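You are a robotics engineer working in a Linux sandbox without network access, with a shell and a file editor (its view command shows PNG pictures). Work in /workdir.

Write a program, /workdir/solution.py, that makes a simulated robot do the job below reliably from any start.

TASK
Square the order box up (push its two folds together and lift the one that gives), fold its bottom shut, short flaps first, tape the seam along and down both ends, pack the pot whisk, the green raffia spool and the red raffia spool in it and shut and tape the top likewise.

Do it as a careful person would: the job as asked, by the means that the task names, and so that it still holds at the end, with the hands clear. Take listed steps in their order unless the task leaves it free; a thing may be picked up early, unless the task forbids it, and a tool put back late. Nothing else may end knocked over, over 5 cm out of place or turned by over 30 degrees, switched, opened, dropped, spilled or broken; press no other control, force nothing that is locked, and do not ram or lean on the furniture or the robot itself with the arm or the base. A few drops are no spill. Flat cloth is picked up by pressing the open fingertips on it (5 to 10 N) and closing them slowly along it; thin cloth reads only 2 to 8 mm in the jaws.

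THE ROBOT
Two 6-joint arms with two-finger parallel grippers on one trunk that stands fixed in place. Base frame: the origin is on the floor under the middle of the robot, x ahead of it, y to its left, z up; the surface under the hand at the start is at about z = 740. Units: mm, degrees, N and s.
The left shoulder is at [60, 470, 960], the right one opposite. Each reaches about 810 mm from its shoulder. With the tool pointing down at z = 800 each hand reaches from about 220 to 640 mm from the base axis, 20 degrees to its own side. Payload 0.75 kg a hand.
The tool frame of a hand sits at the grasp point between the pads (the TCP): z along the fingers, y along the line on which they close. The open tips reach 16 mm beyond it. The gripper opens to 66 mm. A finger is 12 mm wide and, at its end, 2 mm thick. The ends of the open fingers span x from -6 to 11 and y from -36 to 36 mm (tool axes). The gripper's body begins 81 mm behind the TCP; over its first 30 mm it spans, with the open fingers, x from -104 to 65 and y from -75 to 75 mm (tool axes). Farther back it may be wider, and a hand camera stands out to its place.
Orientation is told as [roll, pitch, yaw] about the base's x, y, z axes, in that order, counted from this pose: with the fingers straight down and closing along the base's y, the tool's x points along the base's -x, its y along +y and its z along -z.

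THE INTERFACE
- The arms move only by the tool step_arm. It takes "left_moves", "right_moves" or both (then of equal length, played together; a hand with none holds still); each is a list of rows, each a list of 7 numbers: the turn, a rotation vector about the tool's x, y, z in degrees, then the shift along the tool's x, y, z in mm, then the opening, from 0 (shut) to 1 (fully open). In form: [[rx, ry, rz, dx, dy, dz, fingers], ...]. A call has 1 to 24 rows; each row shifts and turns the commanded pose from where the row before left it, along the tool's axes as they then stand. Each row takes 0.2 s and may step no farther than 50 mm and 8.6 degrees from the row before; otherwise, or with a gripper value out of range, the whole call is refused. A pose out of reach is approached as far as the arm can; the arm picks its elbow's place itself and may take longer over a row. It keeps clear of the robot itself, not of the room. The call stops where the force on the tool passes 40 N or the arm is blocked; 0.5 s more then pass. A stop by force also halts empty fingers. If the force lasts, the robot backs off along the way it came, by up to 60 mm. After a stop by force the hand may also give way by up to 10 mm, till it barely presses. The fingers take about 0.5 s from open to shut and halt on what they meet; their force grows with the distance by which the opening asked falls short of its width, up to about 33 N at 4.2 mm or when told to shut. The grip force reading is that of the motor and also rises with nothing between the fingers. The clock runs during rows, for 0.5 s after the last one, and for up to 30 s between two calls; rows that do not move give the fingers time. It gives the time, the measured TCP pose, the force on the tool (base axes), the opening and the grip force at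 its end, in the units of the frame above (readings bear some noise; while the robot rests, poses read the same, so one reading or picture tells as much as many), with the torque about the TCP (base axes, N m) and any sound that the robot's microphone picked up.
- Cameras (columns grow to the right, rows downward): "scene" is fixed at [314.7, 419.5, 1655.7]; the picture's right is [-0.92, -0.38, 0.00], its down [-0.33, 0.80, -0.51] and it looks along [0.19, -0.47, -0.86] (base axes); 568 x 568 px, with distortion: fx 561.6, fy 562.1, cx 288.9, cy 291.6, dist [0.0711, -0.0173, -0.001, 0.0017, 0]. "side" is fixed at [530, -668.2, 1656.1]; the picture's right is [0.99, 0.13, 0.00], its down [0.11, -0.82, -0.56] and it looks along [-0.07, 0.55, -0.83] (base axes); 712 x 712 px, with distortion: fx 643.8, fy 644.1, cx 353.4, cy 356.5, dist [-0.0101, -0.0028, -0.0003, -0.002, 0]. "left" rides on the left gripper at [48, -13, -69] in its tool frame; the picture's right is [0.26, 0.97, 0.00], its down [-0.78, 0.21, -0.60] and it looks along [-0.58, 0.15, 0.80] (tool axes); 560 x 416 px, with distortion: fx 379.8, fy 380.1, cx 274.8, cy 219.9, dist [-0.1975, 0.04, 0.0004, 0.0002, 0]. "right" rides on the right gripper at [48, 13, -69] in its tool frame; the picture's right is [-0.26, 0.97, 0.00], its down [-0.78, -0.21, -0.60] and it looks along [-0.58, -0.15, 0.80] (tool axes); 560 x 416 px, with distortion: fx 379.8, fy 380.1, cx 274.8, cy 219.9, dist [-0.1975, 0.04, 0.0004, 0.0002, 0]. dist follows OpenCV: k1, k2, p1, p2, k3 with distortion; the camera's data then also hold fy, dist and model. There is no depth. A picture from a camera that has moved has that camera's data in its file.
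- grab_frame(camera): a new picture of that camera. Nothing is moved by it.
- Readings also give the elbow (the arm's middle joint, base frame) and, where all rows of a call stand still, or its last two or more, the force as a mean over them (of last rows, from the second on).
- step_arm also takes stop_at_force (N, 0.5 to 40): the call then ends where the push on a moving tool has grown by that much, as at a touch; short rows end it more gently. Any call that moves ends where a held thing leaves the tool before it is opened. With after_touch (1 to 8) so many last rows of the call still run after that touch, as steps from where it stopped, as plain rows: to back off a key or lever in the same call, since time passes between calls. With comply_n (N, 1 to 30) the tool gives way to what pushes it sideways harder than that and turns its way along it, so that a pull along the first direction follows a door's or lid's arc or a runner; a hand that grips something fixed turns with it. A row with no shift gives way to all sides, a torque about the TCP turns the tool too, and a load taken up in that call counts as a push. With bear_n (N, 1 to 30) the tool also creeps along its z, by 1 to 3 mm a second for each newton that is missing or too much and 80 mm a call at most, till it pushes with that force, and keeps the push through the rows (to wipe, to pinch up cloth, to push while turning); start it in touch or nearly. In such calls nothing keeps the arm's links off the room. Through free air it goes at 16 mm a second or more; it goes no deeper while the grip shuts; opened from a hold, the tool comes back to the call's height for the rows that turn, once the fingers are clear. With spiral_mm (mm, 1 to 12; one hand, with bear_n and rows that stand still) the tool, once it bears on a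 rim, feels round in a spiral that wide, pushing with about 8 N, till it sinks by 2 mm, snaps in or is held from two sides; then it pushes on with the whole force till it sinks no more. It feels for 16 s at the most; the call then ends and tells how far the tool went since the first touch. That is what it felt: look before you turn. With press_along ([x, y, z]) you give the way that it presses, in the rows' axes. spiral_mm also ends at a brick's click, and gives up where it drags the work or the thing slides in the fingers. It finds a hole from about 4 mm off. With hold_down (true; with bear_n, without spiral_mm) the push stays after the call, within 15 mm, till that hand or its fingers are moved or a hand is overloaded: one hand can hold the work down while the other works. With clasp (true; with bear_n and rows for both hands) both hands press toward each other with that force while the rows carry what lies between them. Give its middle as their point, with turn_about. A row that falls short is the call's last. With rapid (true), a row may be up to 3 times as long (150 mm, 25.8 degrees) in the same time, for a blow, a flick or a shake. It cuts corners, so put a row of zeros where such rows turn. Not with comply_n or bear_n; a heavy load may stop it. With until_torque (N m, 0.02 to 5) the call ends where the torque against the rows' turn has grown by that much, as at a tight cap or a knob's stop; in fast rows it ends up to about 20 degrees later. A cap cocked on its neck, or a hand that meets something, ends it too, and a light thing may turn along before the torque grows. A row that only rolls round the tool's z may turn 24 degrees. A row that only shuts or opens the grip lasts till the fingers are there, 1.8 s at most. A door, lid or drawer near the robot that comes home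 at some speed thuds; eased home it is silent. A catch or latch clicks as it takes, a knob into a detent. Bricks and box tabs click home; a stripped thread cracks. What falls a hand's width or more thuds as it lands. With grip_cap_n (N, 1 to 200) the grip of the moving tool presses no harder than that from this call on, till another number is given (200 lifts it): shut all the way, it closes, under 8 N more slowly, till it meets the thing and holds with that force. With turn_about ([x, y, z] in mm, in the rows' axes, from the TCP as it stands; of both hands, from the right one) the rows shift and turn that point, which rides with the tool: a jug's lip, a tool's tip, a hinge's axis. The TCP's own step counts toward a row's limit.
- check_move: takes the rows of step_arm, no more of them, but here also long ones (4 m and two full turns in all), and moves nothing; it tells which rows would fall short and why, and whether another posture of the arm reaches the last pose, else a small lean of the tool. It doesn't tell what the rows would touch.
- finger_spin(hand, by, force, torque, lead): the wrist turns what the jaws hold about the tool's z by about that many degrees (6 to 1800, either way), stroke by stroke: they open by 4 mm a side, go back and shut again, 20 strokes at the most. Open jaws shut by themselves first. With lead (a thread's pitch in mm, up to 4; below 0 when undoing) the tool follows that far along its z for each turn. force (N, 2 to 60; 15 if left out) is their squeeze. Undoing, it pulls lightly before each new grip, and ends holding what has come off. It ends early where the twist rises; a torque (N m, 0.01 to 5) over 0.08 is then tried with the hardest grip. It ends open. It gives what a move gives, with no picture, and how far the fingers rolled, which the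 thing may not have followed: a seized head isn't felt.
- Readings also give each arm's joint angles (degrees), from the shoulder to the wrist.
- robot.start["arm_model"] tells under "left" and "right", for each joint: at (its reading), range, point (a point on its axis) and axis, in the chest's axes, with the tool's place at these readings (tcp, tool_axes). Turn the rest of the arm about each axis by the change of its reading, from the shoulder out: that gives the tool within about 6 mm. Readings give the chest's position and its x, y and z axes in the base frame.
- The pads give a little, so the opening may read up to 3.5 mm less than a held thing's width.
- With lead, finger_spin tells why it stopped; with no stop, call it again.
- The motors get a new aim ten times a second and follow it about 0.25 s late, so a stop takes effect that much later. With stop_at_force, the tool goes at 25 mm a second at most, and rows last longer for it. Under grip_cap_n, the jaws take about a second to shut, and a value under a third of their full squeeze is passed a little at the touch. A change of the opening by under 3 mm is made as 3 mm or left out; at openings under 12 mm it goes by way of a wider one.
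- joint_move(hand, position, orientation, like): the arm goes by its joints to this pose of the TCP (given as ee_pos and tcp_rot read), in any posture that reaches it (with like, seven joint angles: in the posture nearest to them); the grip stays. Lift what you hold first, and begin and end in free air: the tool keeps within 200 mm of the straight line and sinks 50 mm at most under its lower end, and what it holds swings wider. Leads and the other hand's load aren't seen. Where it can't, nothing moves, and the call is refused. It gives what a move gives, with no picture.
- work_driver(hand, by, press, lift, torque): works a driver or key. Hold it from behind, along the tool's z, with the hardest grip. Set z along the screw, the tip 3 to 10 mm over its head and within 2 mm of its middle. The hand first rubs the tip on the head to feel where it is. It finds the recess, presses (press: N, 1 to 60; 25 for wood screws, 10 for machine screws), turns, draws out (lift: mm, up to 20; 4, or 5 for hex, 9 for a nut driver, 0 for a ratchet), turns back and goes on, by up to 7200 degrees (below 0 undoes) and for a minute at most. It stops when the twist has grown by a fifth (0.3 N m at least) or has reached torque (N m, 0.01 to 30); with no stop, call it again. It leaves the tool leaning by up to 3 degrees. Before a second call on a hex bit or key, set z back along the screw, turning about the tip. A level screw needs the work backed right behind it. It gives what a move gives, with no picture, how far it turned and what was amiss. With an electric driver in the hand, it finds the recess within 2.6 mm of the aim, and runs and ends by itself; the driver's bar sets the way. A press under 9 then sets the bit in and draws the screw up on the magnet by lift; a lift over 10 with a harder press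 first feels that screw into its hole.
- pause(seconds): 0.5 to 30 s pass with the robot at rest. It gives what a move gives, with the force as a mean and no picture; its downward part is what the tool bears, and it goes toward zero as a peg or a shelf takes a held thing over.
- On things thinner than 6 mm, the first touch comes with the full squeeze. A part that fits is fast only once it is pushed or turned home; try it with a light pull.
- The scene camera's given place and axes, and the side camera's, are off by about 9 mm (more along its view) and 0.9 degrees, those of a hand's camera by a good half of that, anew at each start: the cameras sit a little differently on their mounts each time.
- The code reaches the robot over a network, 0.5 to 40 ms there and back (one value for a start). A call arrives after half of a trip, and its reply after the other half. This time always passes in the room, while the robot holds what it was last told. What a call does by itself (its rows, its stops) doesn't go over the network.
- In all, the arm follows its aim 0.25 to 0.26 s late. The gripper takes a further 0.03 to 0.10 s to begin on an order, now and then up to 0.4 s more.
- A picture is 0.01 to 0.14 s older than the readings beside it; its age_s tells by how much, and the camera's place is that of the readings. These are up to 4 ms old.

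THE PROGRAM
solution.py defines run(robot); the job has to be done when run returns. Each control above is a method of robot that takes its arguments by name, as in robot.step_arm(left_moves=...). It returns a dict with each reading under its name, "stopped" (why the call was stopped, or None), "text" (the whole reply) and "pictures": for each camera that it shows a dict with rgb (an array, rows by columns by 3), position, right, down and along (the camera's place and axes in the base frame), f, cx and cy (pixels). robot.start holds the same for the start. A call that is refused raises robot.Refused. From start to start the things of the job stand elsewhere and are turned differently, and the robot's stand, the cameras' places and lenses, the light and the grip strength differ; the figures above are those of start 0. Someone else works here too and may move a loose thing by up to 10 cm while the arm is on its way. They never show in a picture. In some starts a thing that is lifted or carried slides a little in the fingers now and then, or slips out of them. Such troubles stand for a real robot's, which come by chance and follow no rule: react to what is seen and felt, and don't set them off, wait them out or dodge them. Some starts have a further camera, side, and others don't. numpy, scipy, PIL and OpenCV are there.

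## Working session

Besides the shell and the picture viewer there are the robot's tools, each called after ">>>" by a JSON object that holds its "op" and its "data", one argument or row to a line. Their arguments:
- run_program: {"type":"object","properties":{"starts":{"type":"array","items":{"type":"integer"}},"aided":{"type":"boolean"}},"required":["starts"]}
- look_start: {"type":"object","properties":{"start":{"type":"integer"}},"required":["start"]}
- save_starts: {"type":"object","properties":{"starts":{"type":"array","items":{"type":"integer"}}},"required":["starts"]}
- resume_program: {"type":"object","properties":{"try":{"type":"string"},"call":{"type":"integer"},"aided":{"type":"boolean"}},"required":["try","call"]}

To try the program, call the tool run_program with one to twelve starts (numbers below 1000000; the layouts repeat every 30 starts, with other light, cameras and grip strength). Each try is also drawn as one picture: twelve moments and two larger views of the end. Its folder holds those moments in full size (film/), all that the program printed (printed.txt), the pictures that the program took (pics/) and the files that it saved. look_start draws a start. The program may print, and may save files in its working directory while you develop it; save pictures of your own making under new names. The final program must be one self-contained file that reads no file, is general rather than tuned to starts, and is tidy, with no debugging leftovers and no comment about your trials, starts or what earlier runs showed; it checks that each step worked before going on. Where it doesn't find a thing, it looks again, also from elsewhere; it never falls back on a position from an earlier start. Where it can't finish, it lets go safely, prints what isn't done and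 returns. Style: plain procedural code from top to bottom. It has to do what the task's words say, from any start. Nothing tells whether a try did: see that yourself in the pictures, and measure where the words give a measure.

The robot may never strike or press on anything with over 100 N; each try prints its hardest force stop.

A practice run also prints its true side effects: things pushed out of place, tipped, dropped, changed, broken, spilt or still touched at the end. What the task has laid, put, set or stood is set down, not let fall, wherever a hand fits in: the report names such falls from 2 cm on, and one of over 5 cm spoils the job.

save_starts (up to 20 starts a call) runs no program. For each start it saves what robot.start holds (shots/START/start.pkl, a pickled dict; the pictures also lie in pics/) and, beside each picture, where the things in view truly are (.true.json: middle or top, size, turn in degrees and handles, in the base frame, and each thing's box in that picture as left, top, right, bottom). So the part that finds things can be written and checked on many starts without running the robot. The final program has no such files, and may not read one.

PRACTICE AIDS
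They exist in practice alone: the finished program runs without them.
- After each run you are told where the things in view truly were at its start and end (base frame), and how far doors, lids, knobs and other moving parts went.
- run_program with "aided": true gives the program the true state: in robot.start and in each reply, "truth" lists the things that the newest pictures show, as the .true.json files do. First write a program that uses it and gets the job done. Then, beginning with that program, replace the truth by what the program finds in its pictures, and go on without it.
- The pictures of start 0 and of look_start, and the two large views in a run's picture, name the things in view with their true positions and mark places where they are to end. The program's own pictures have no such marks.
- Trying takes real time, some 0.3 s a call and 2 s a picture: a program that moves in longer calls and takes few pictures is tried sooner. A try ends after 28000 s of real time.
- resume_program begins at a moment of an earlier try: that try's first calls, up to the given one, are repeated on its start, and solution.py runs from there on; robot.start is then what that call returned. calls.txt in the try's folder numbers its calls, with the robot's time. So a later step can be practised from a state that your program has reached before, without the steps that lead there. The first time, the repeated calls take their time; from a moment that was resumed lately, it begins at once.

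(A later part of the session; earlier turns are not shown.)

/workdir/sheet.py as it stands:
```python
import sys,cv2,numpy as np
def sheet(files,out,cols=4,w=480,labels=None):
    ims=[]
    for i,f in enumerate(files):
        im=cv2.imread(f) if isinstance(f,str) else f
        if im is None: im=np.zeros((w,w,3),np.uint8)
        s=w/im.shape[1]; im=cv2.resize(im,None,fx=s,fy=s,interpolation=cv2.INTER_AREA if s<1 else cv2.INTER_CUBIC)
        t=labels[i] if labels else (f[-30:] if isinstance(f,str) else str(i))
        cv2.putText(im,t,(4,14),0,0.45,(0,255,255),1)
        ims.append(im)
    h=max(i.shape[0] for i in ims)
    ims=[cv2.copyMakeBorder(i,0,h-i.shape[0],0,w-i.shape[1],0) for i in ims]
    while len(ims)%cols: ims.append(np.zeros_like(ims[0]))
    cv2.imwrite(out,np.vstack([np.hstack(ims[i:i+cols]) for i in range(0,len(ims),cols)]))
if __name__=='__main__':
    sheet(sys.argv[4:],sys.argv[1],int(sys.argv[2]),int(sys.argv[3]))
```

View /workdir/v/a.png

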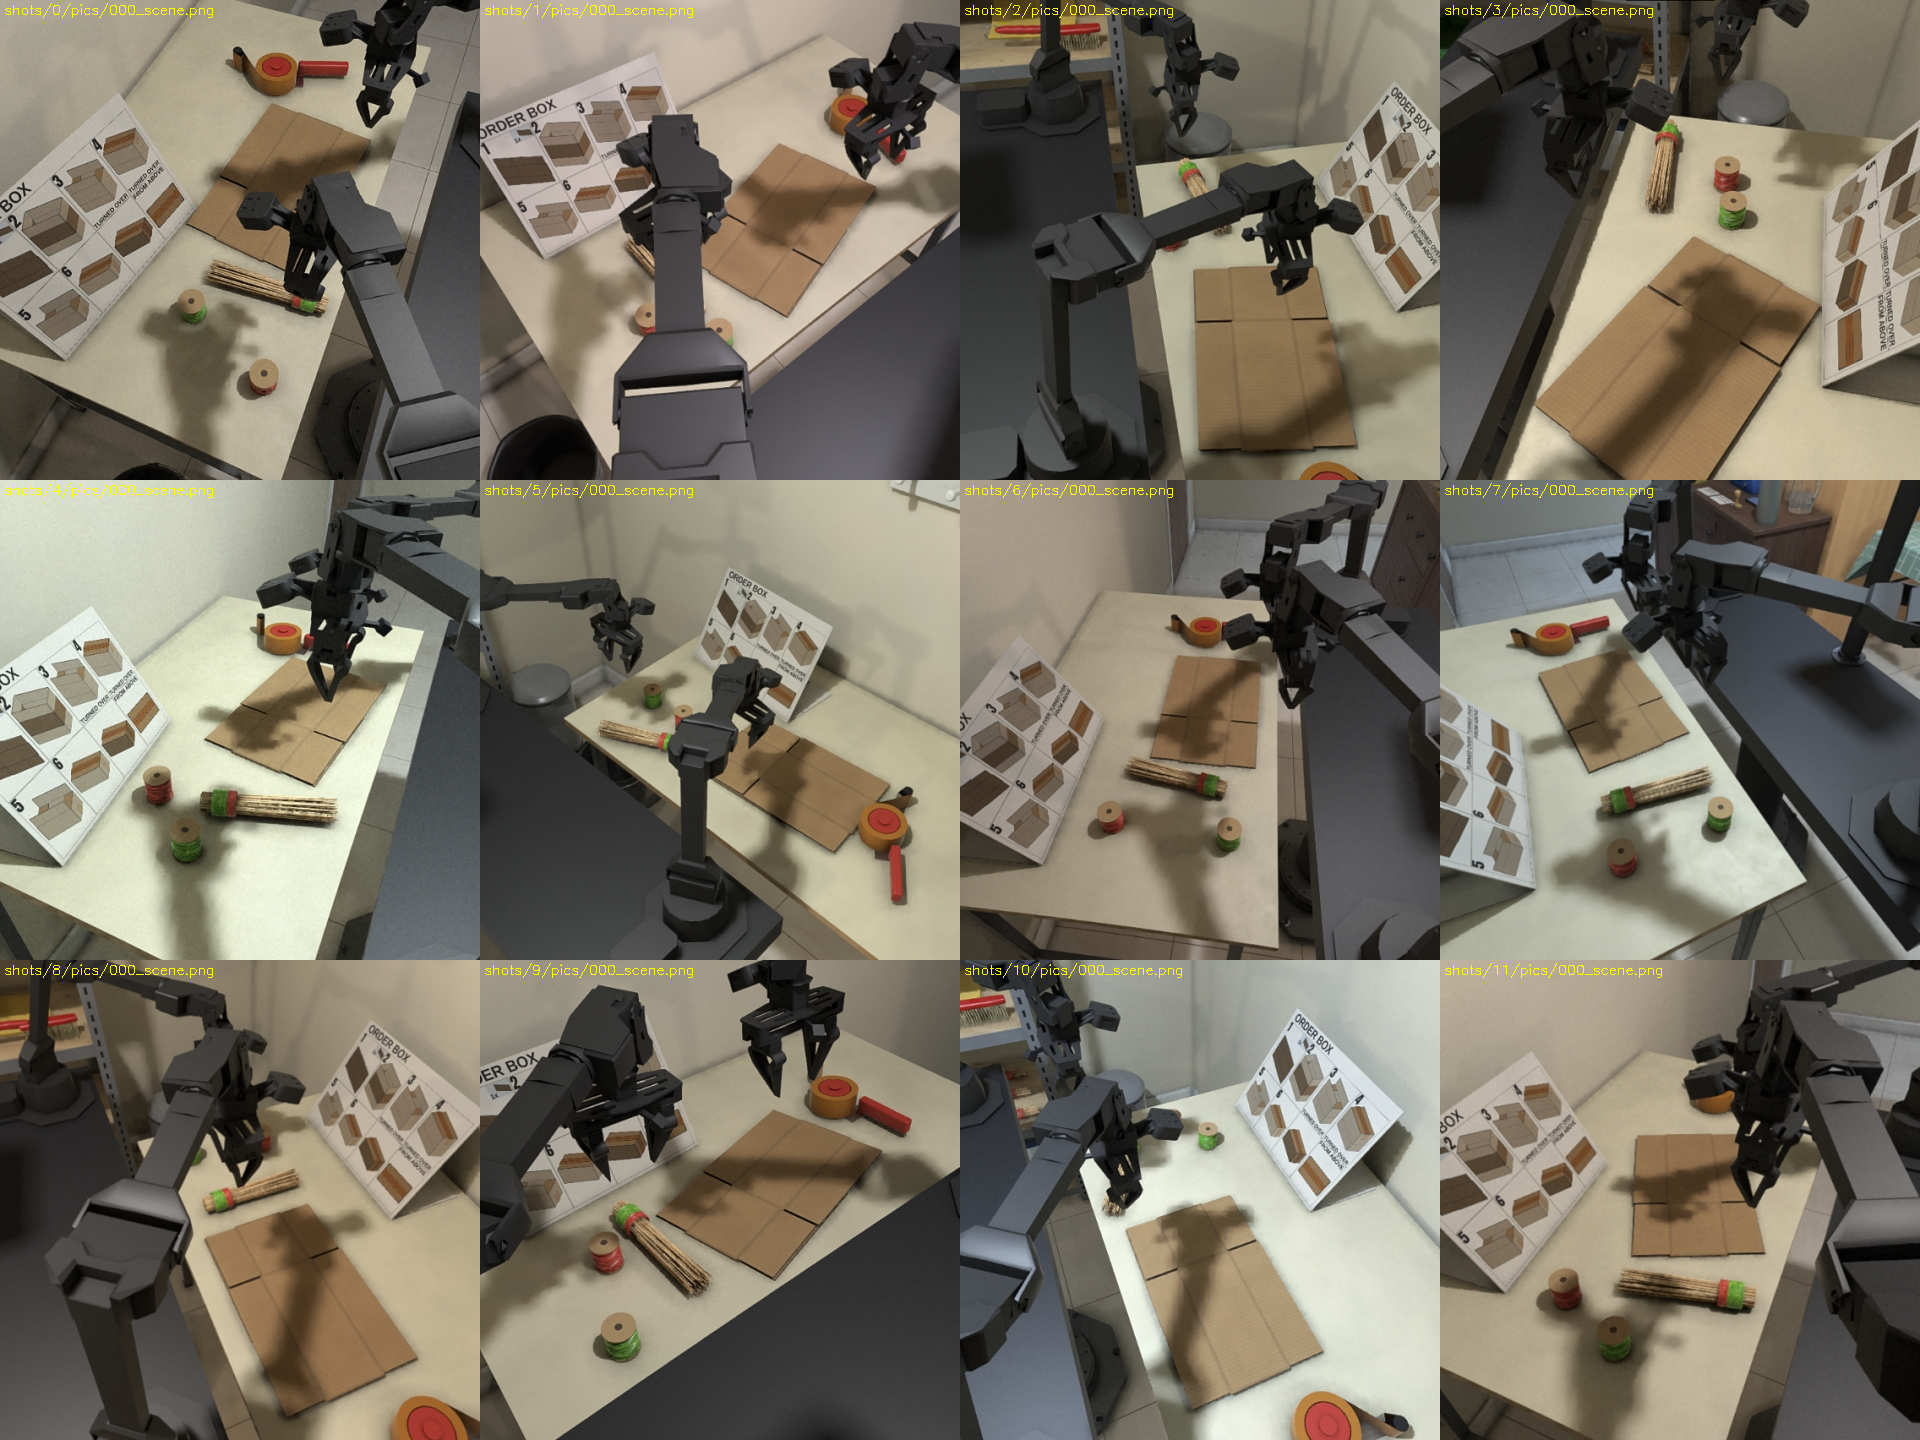

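View /workdir/v/b.png

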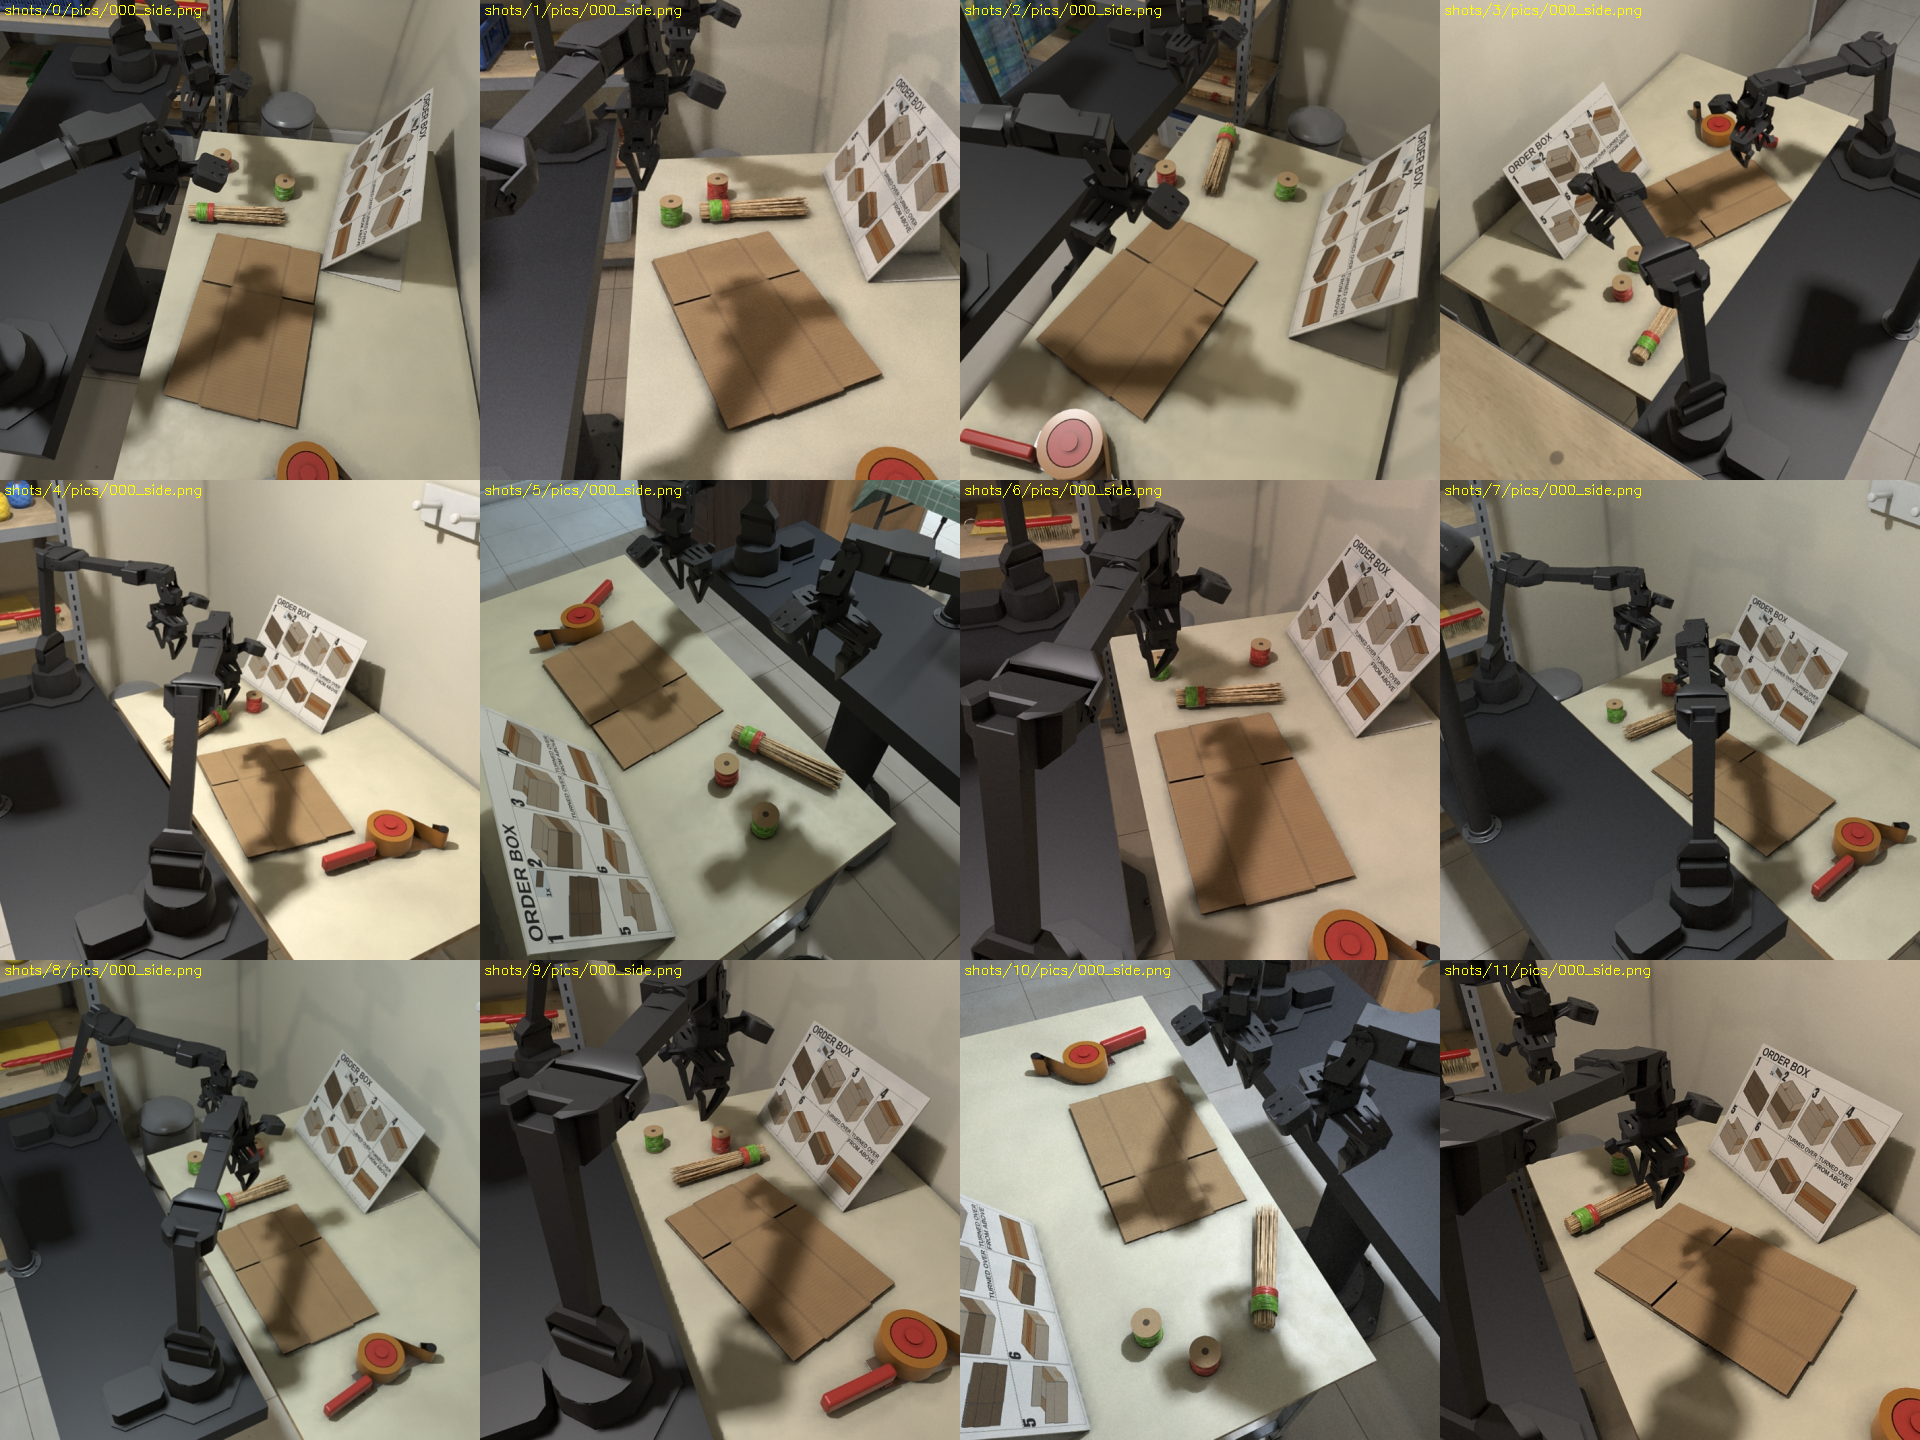

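```bash
cd /workdir; cat > solution.py <<'E'
import numpy as np, json, os, sys
from scipy.spatial.transform import Rotation as Rot
R0=np.diag([-1.,1,-1])
def rot(rpy): return Rot.from_euler('xyz',rpy,degrees=True).as_matrix()@R0
def aim(z,xhint):
    z=np.array(z,float); z/=np.linalg.norm(z); x=np.array(xhint,float); x-=z*(x@z); x/=np.linalg.norm(x)
    return np.c_[x,np.cross(z,x),z]
def run(robot):
    print(os.getcwd(), os.listdir('.'), [a for a in dir(robot) if not a.startswith('_')])
    S=robot.start
    print([k for k in S])
    print([t['name'] for t in S.get('truth',[])])
    cmd={h:[np.array(S[h+'_ee_pos']),rot(S[h+'_tcp_rot'])] for h in('left','right')}
    def go(h,p,R):
        p0,Ra=cmd[h]; p=np.array(p,float)
        rv=Rot.from_matrix(Ra.T@R).as_rotvec(degrees=True)
        n=int(max(np.linalg.norm(p-p0)/30,np.linalg.norm(rv)/7))+1
        rows=[];Rc=Ra
        for i in range(n):
            rows.append([*(rv/n),*(Rc.T@(p-p0)/n),1.0]); Rc=Rc@Rot.from_rotvec(rv/n,degrees=True).as_matrix()
        rows=[[float(v) for v in r] for r in rows]
        for i in range(0,n,24):
            r=robot.step_arm(**{h+'_moves':rows[i:i+24]})
        cmd[h]=[p,R]
        print('WANT',p,Rot.from_matrix(R@R0.T).as_euler('xyz',degrees=True).round(1)); print(r['text']); print(list(r), list(r['pictures']))
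        return r
    go('left',[480,100,950],aim([1,0,0.1],[0,0,1]))
    r=robot.grab_frame(camera='left'); print(r['text'], list(r)); print(r.get('truth'))
    go('left',[560,50,930],aim([1,0,0.1],[0,0,1]))
    r=robot.grab_frame(camera='left')
    go('right',[400,-560,950],rot([0,0,0]))
    r=robot.grab_frame(camera='right'); print(r.get('truth'))
    go('right',[500,-600,870],rot([0,0,0]))
    r=robot.grab_frame(camera='right')
    go('right',[570,-600,860],rot([0,25,0]))
    r=robot.grab_frame(camera='right')
E
```

```text
(no output)
```

>>> {"op": "run_program", "data": {
  "starts": [27],
  "aided": true
}}

```text
start 27: the program ran to its end; ended at 9 s after 11 calls; force stops 0; side effects: none; picture: runs/003_start27/film.png
truly, at the start (base frame, mm): order box middle [475.0, -185.0, 742.0], turned -90.0 degrees; pot whisk middle [493.0, 30.0, 764.0], turned -90.0 degrees; order box inside top [420.0, -185.0, 818.0], turned -90.0 degrees; green raffia spool middle [375.0, 186.0, 768.0], turned -164.0 degrees; red raffia spool middle [587.0, 119.0, 768.0], turned -177.0 degrees; order box back wall middle [475.0, -335.0, 751.0], turned to 178.0 degrees (shut 90.0, open 0.0); order box back bottom flap middle [376.0, -335.0, 751.0], turned to 0.0 degrees (shut 90.0, open 0.0); order box front bottom flap middle [376.0, -185.0, 742.0], turned to 0.0 degrees (shut 90.0, open 0.0); order box back top flap middle [574.0, -335.0, 751.0], turned to 0.0 degrees (shut 90.0, open 0.0); order box left wall middle [475.0, -122.0, 748.0], turned to 2.0 degrees (shut 90.0, open 0.0); order box front top flap middle [574.0, -185.0, 742.0], turned to 0.0 degrees (shut 90.0, open 0.0); order box left bottom flap middle [380.0, -122.0, 748.0],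 turned to 0.0 degrees (shut 90.0, open 0.0); order box left top flap middle [570.0, -122.0, 748.0], turned to 0.0 degrees (shut 90.0, open 0.0); red tape gun middle [499.0, -601.0, 769.0], turned 10.0 degrees
truly, at the end (base frame, mm): order box middle [475.0, -185.0, 742.0], turned -90.0 degrees; pot whisk middle [493.0, 30.0, 764.0], turned -90.0 degrees; order box inside top [420.0, -185.0, 818.0], turned -90.0 degrees; green raffia spool middle [375.0, 186.0, 768.0], turned -164.0 degrees; red raffia spool middle [587.0, 119.0, 768.0], turned -177.0 degrees; red tape gun middle [499.0, -601.0, 769.0], turned 10.0 degrees; order box right top flap middle [570.0, -398.0, 744.0], turned to -0.0 degrees (shut 90.0, open 0.0); order box right wall middle [475.0, -398.0, 744.0], turned to 2.0 degrees (shut 90.0, open 0.0); order box back top flap middle [574.0, -335.0, 751.0], turned to 0.0 degrees (shut 90.0, open 0.0); order box back wall middle [475.0, -335.0, 751.0], turned to 178.0 degrees (shut 90.0, open 0.0); order box left bottom flap middle [380.0, -122.0, 748.0], turned to 0.0 degrees (shut 90.0, open 0.0); order box back bottom flap middle [376.0, -335.0, 751.0], turned to 0.0 degrees (shut 90.0, open 0.0); order box left wall middle [475.0, -122.0, 748.0], turned to 2.0 degrees (shut 90.0, open 0.0); order box front bottom flap middle [376.0, -185.0, 742.0], turned to 0.0 degrees (shut 90.0, open 0.0); order box left top flap middle [570.0, -122.0, 748.0], turned to 0.0 degrees (shut 90.0, open 0.0); order box front top flap middle [574.0, -185.0, 742.0], turned to 0.0 degrees (shut 90.0, open 0.0)
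truly, parts that move: order box back wall turns from 90 (shut) to 0 (open) degrees: 178 at the start, 178 to 178 on the way, 178 at the end; order box back bottom flap turns from 90 (shut) to 0 (open) degrees: 0 at the start, 0 to 0 on the way, 0 at the end; order box front bottom flap turns from 90 (shut) to 0 (open) degrees: 0 at the start, 0 to 0 on the way, 0 at the end; order box back top flap turns from 90 (shut) to 0 (open) degrees: 0 at the start, 0 to 0 on the way, 0 at the end; order box left wall turns from 90 (shut) to 0 (open) degrees: 2 at the start, 2 to 2 on the way, 2 at the end; order box front top flap turns from 90 (shut) to 0 (open) degrees: 0 at the start, 0 to 0 on the way, 0 at the end; order box left bottom flap turns from 90 (shut) to 0 (open) degrees: 0 at the start, 0 to 0 on the way, 0 at the end; order box left top flap turns from 90 (shut) to 0 (open) degrees: 0 at the start, 0 to 0 on the way, 0 at the end
[356.3, 122.4, 986.6]
left_tcp_rot: [19.6, 4.0, -17.2]
left_force: [9.3, -13.2, 2.0]
left_moment: [0.23, 0.22, 0.12]
left_grip_width: 66.0
left_gripper_force: 0.1
left_joint angles: [55.2, 31.2, 0.0, 60.9, -13.3, 102.9, 36.0]
left_elbow: [178.1, 300.0, 1186.0]
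right_ee_pos: [497.1, -594.9, 869.5]
right_tcp_rot: [0.7, 0.4, 0.1]
right_force: [-9.9, 2.5, 2.1]
right_moment: [0.01, 0.37, 0.02]
right_grip_width: 66.0
right_gripper_force: 0.1
right_joint angles: [-16.2, 26.6, 0.0, 89.6, 0.6, 64.4, -16.6]
right_elbow: [239.8, -522.0, 1202.0]
right joints allow a turn about the tool's z of: [190.0, -150.0]
chest position: [0.0, -0.0, 960.0]
chest axes: [[1.0, 0.0, 0.0], [0.0, 1.0, 0.0], [0.0, 0.0, 1.0]]
['stopped', 'text', 'time_s', 'left_ee_pos', 'left_tcp_rot', 'left_force', 'left_moment', 'left_grip_width', 'left_gripper_force', 'left_joint angles', 'left_elbow', 'right_ee_pos', 'right_tcp_rot', 'right_force', 'right_moment', 'right_grip_width', 'right_gripper_force', 'right_joint angles', 'right_elbow', "right joints allow a turn about the tool's z of", 'chest position', 'chest axes', 'truth', 'pictures'] []
WANT [ 570. -600.  860.] [ 0. 25.  0.]
time_s: 9.0
left_ee_pos: [356.5, 122.4, 986.6]
left_tcp_rot: [19.6, 4.0, -17.2]
left_force: [9.1, -13.2, 2.2]
left_moment: [0.15, 0.2, 0.06]
left_grip_width: 66.0
left_gripper_force: 0.0
left_joint angles: [55.2, 31.2, 0.0, 61.0, -13.3, 102.9, 36.0]
left_elbow: [177.9, 301.0, 1185.8]
right_ee_pos: [565.0, -597.6, 858.5]
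right_tcp_rot: [0.9, 23.3, 0.1]
right_force: [-11.9, 3.1, 0.8]
right_moment: [0.11, -0.05, -0.02]
right_grip_width: 66.0
right_gripper_force: 0.0
right_joint angles: [-12.6, 66.7, 0.0, 19.8, -4.6, 116.4, -13.8]
right_elbow: [352.0, -535.0, 1024.0]
right hand out of reach, approached as far as the arm can: row 4 (row 4: the arm is stretched; short by 6.0 mm and 2.0 degrees)
right joints allow a turn about the tool's z of: [180.0, -160.0]
chest position: [0.0, -0.0, 960.0]
chest axes: [[1.0, 0.0, 0.0], [0.0, 1.0, 0.0], [0.0, 0.0, 1.0]]
['stopped', 'text', 'time_s', 'left_ee_pos', 'left_tcp_rot', 'left_force', 'left_moment', 'left_grip_width', 'left_gripper_force', 'left_joint angles', 'left_elbow', 'right_ee_pos', 'right_tcp_rot', 'right_force', 'right_moment', 'right_grip_width', 'right_gripper_force', 'right_joint angles', 'right_elbow', 'right hand out of reach, approached as far as the arm can', "right joints allow a turn about the tool's z of", 'chest position', 'chest axes', 'truth', 'pictures'] []
```

```bash
cd /workdir; ls -R runs/003_start27; cat runs/003_start27/calls.txt; grep -v -E "^(left_grip|right_grip|chest|left_elbow|right_elbow|\['stopped|left_moment|right_moment)" runs/003_start27/printed.txt | cut -c1-400 | head -60
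```

```text
runs/003_start27:
calls.txt
film
film.png
pics
printed.txt
solution.py

runs/003_start27/film:
00_0s.png
01_0s.png
02_0s.png
03_6s.png
04_6s.png
05_6s.png
06_6s.png
07_6s.png
08_6s.png
09_9s.png
10_9s.png
11_9s.png

runs/003_start27/pics:
000_left.json
000_left.png
000_right.json
000_right.png
000_scene.json
000_scene.png
000_side.json
000_side.png
003_left.json
003_left.png
005_left.json
005_left.png
008_right.json
008_right.png
010_right.json
010_right.png
012_right.json
012_right.png
1 1.4 s step_arm
2 2.1 s step_arm
3 2.2 s grab_frame
4 3.5 s step_arm
5 3.6 s grab_frame
6 6.1 s step_arm
7 6.1 s grab_frame
8 7.7 s step_arm
9 7.7 s grab_frame
10 9.0 s step_arm
11 9.1 s grab_frame
/workdir/runs/003_start27 ['.link', 'solution.py', 'printed.txt', 'pics'] ['Refused', 'start']
['order box', 'pot whisk', 'order box inside', 'green raffia spool', 'red raffia spool', 'order box back wall', 'order box back bottom flap', 'order box front bottom flap', 'order box back top flap', 'order box left wall', 'order box front top flap', 'order box left bottom flap', 'order box left top flap', 'red tape gun']
WANT [480. 100. 950.] [180.   84.3   0. ]
time_s: 2.1
left_ee_pos: [310.7, 62.7, 1051.5]
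left_tcp_rot: [19.1, 3.2, -17.3]
left_force: [-6.5, 11.5, -4.8]
left_joint angles: [63.0, 43.3, 0.0, 26.8, -13.5, 125.2, 38.8]
left hand out of reach, approached as far as the arm can: row 1 (row 1: joint 5 at its end (1 is at the shoulder); short by 7.0 mm and 5.0 degrees)
right_ee_pos: [446.0, -279.7, 1007.7]
right_tcp_rot: [-0.4, 0.7, 0.1]
right_force: [-1.6, -0.8, -0.9]
right_joint angles: [26.3, 14.9, 0.0, 80.3, 0.0, 85.7, 26.1]
left joints allow a turn about the tool's z of: [210.0, -130.0]
taken ['stopped', 'text', 'taken', 'truth', 'pictures']
[{'name': 'order box', 'centre': [475.0, -185.0, 742.0], 'size': [275.0, 121.0, 4.0], 'yaw': -90.0, 'tilt': 0, 'foot_top_z': [740.0, 743.0]}, {'name': 'pot whisk', 'centre': [493.0, 30.0, 764.0], 'size': [48.0, 246.0, 48.0], 'yaw': -90.0, 'tilt': 0, 'foot_top_z': [739.0, 788.0]}, {'name': 'order box inside', 'top': [420.0, -185.0, 818.0], 'size': [263.0, 138.0], 'yaw': -90.0}, {'name': 'green raff
WANT [560.  50. 930.] [180.   84.3   0. ]
time_s: 3.5
left_ee_pos: [356.5, 121.9, 986.2]
left_tcp_rot: [19.7, 4.0, -17.1]
left_force: [11.7, -16.9, 2.8]
left_joint angles: [55.2, 31.5, 0.0, 60.7, -13.3, 103.1, 36.1]
right_ee_pos: [446.0, -279.7, 1007.7]
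right_tcp_rot: [-0.4, 0.7, 0.1]
right_force: [-1.6, -0.8, -0.6]
right_joint angles: [26.3, 14.9, 0.0, 80.3, 0.0, 85.7, 26.1]
left joints allow a turn about the tool's z of: [210.0, -140.0]
WANT [ 400. -560.  950.] [0. 0. 0.]
time_s: 6.1
left_ee_pos: [356.3, 122.3, 986.4]
left_tcp_rot: [19.7, 4.0, -17.2]
left_force: [10.9, -15.1, 2.9]
left_joint angles: [55.2, 31.3, 0.0, 60.9, -13.3, 102.9, 36.0]
right_ee_pos: [401.4, -557.4, 949.3]
right_tcp_rot: [0.4, -0.2, -0.1]
right_force: [3.1, -0.5, 3.9]
right_joint angles: [-14.6, 2.4, 0.0, 108.7, 0.5, 68.9, -14.8]
right joints allow a turn about the tool's z of: [190.0, -160.0]
[{'name': 'order box', 'centre': [475.0, -185.0, 742.0], 'size': [275.0, 121.0, 4.0], 'yaw': -90.0, 'tilt': 0, 'foot_top_z': [740.0, 743.0]}, {'name': 'pot whisk', 'centre': [493.0, 30.0, 764.0], 'size': [48.0, 246.0, 48.0], 'yaw': -90.0, 'tilt': 0, 'foot_top_z': [739.0, 788.0]}, {'name': 'order box inside', 'top': [420.0, -185.0, 818.0], 'size': [263.0, 138.0], 'yaw': -90.0}, {'name': 'green raff
WANT [ 500. -600.  870.] [0. 0. 0.]
time_s: 7.7
left_ee_pos: [356.3, 122.4, 986.6]
left_tcp_rot: [19.6, 4.0, -17.2]
left_force: [9.3, -13.2, 2.0]
left_joint angles: [55.2, 31.2, 0.0, 60.9, -13.3, 102.9, 36.0]
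right_ee_pos: [497.1, -594.9, 869.5]
right_tcp_rot: [0.7, 0.4, 0.1]
right_force: [-9.9, 2.5, 2.1]
right_joint angles: [-16.2, 26.6, 0.0, 89.6, 0.6, 64.4, -16.6]
right joints allow a turn about the tool's z of: [190.0, -150.0]
WANT [ 570. -600.  860.] [ 0. 25.  0.]
time_s: 9.0
left_ee_pos: [356.5, 122.4, 986.6]
left_tcp_rot: [19.6, 4.0, -17.2]
left_force: [9.1, -13.2, 2.2]
left_joint angles: [55.2, 31.2, 0.0, 61.0, -13.3, 102.9, 36.0]
right_ee_pos: [565.0, -597.6, 858.5]
right_tcp_rot: [0.9, 23.3, 0.1]
right_force: [-11.9, 3.1, 0.8]
right_joint angles: [-12.6, 66.7, 0.0, 19.8, -4.6, 116.4, -13.8]
```

View /workdir/runs/003_start27/film.png

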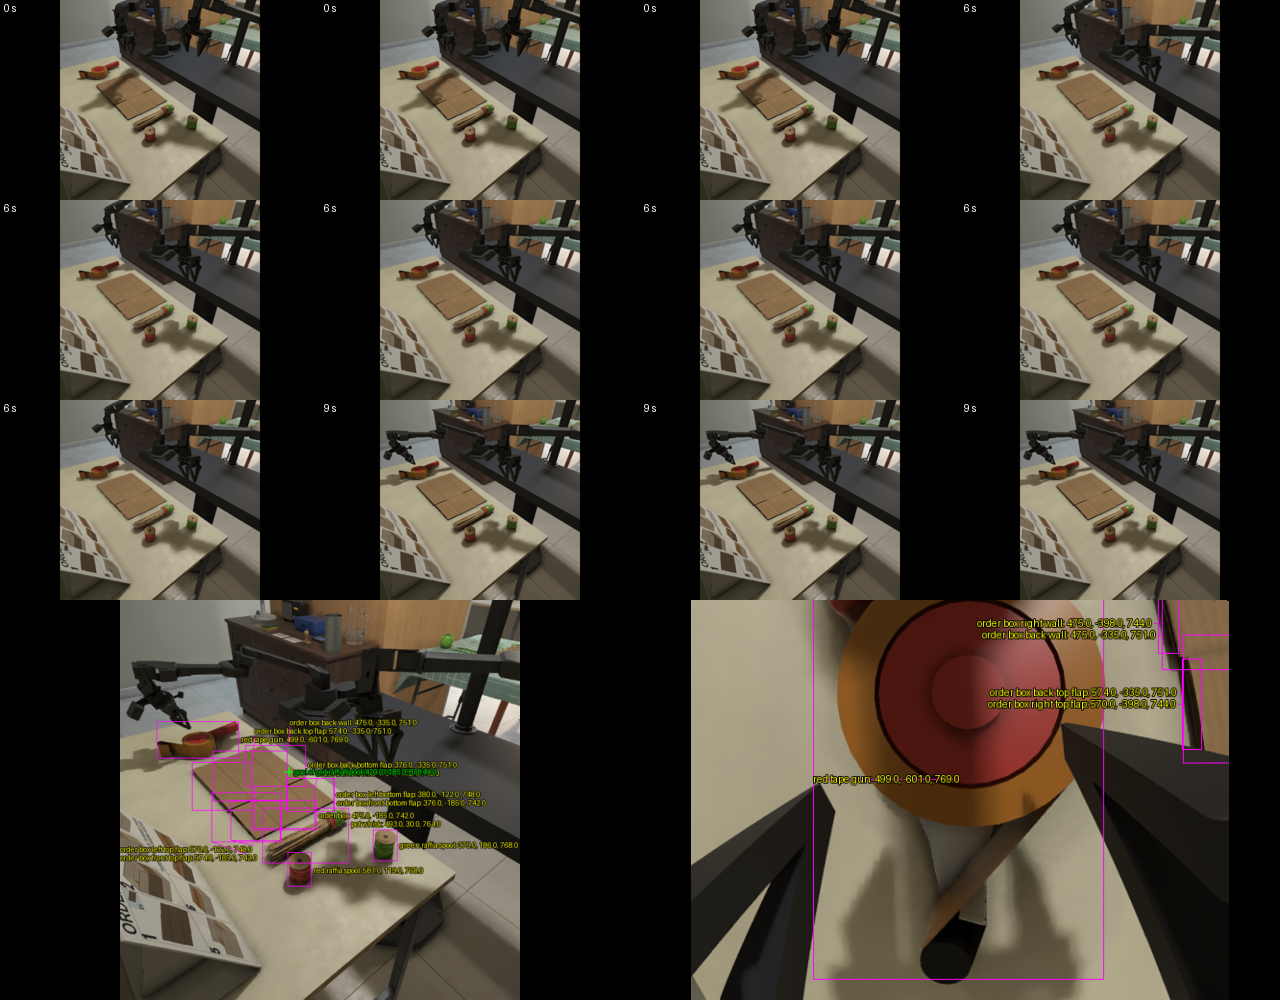

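```bash
cd /workdir; python3 sheet.py v/a.png 2 840 runs/003_start27/pics/{008_right,010_right,012_right,005_left}.png; python3 - <<'E'
import cv2
ims=[]
for s,c,(x,y) in [(7,'side',(640,550)),(8,'side',(560,600)),(9,'side',(620,580)),(4,'side',(570,530)),(0,'scene',(340,85)),(10,'side',(190,110))]:
    im=cv2.imread(f'shots/{s}/pics/000_{c}.png'); im=cv2.copyMakeBorder(im,120,120,120,120,0)
    ims.append(im[y+120-90:y+120+90,x+120-110:x+120+110])
from sheet import sheet
sheet(ims,'v/b.png',3,600)
E
```

```text
(no output)
```

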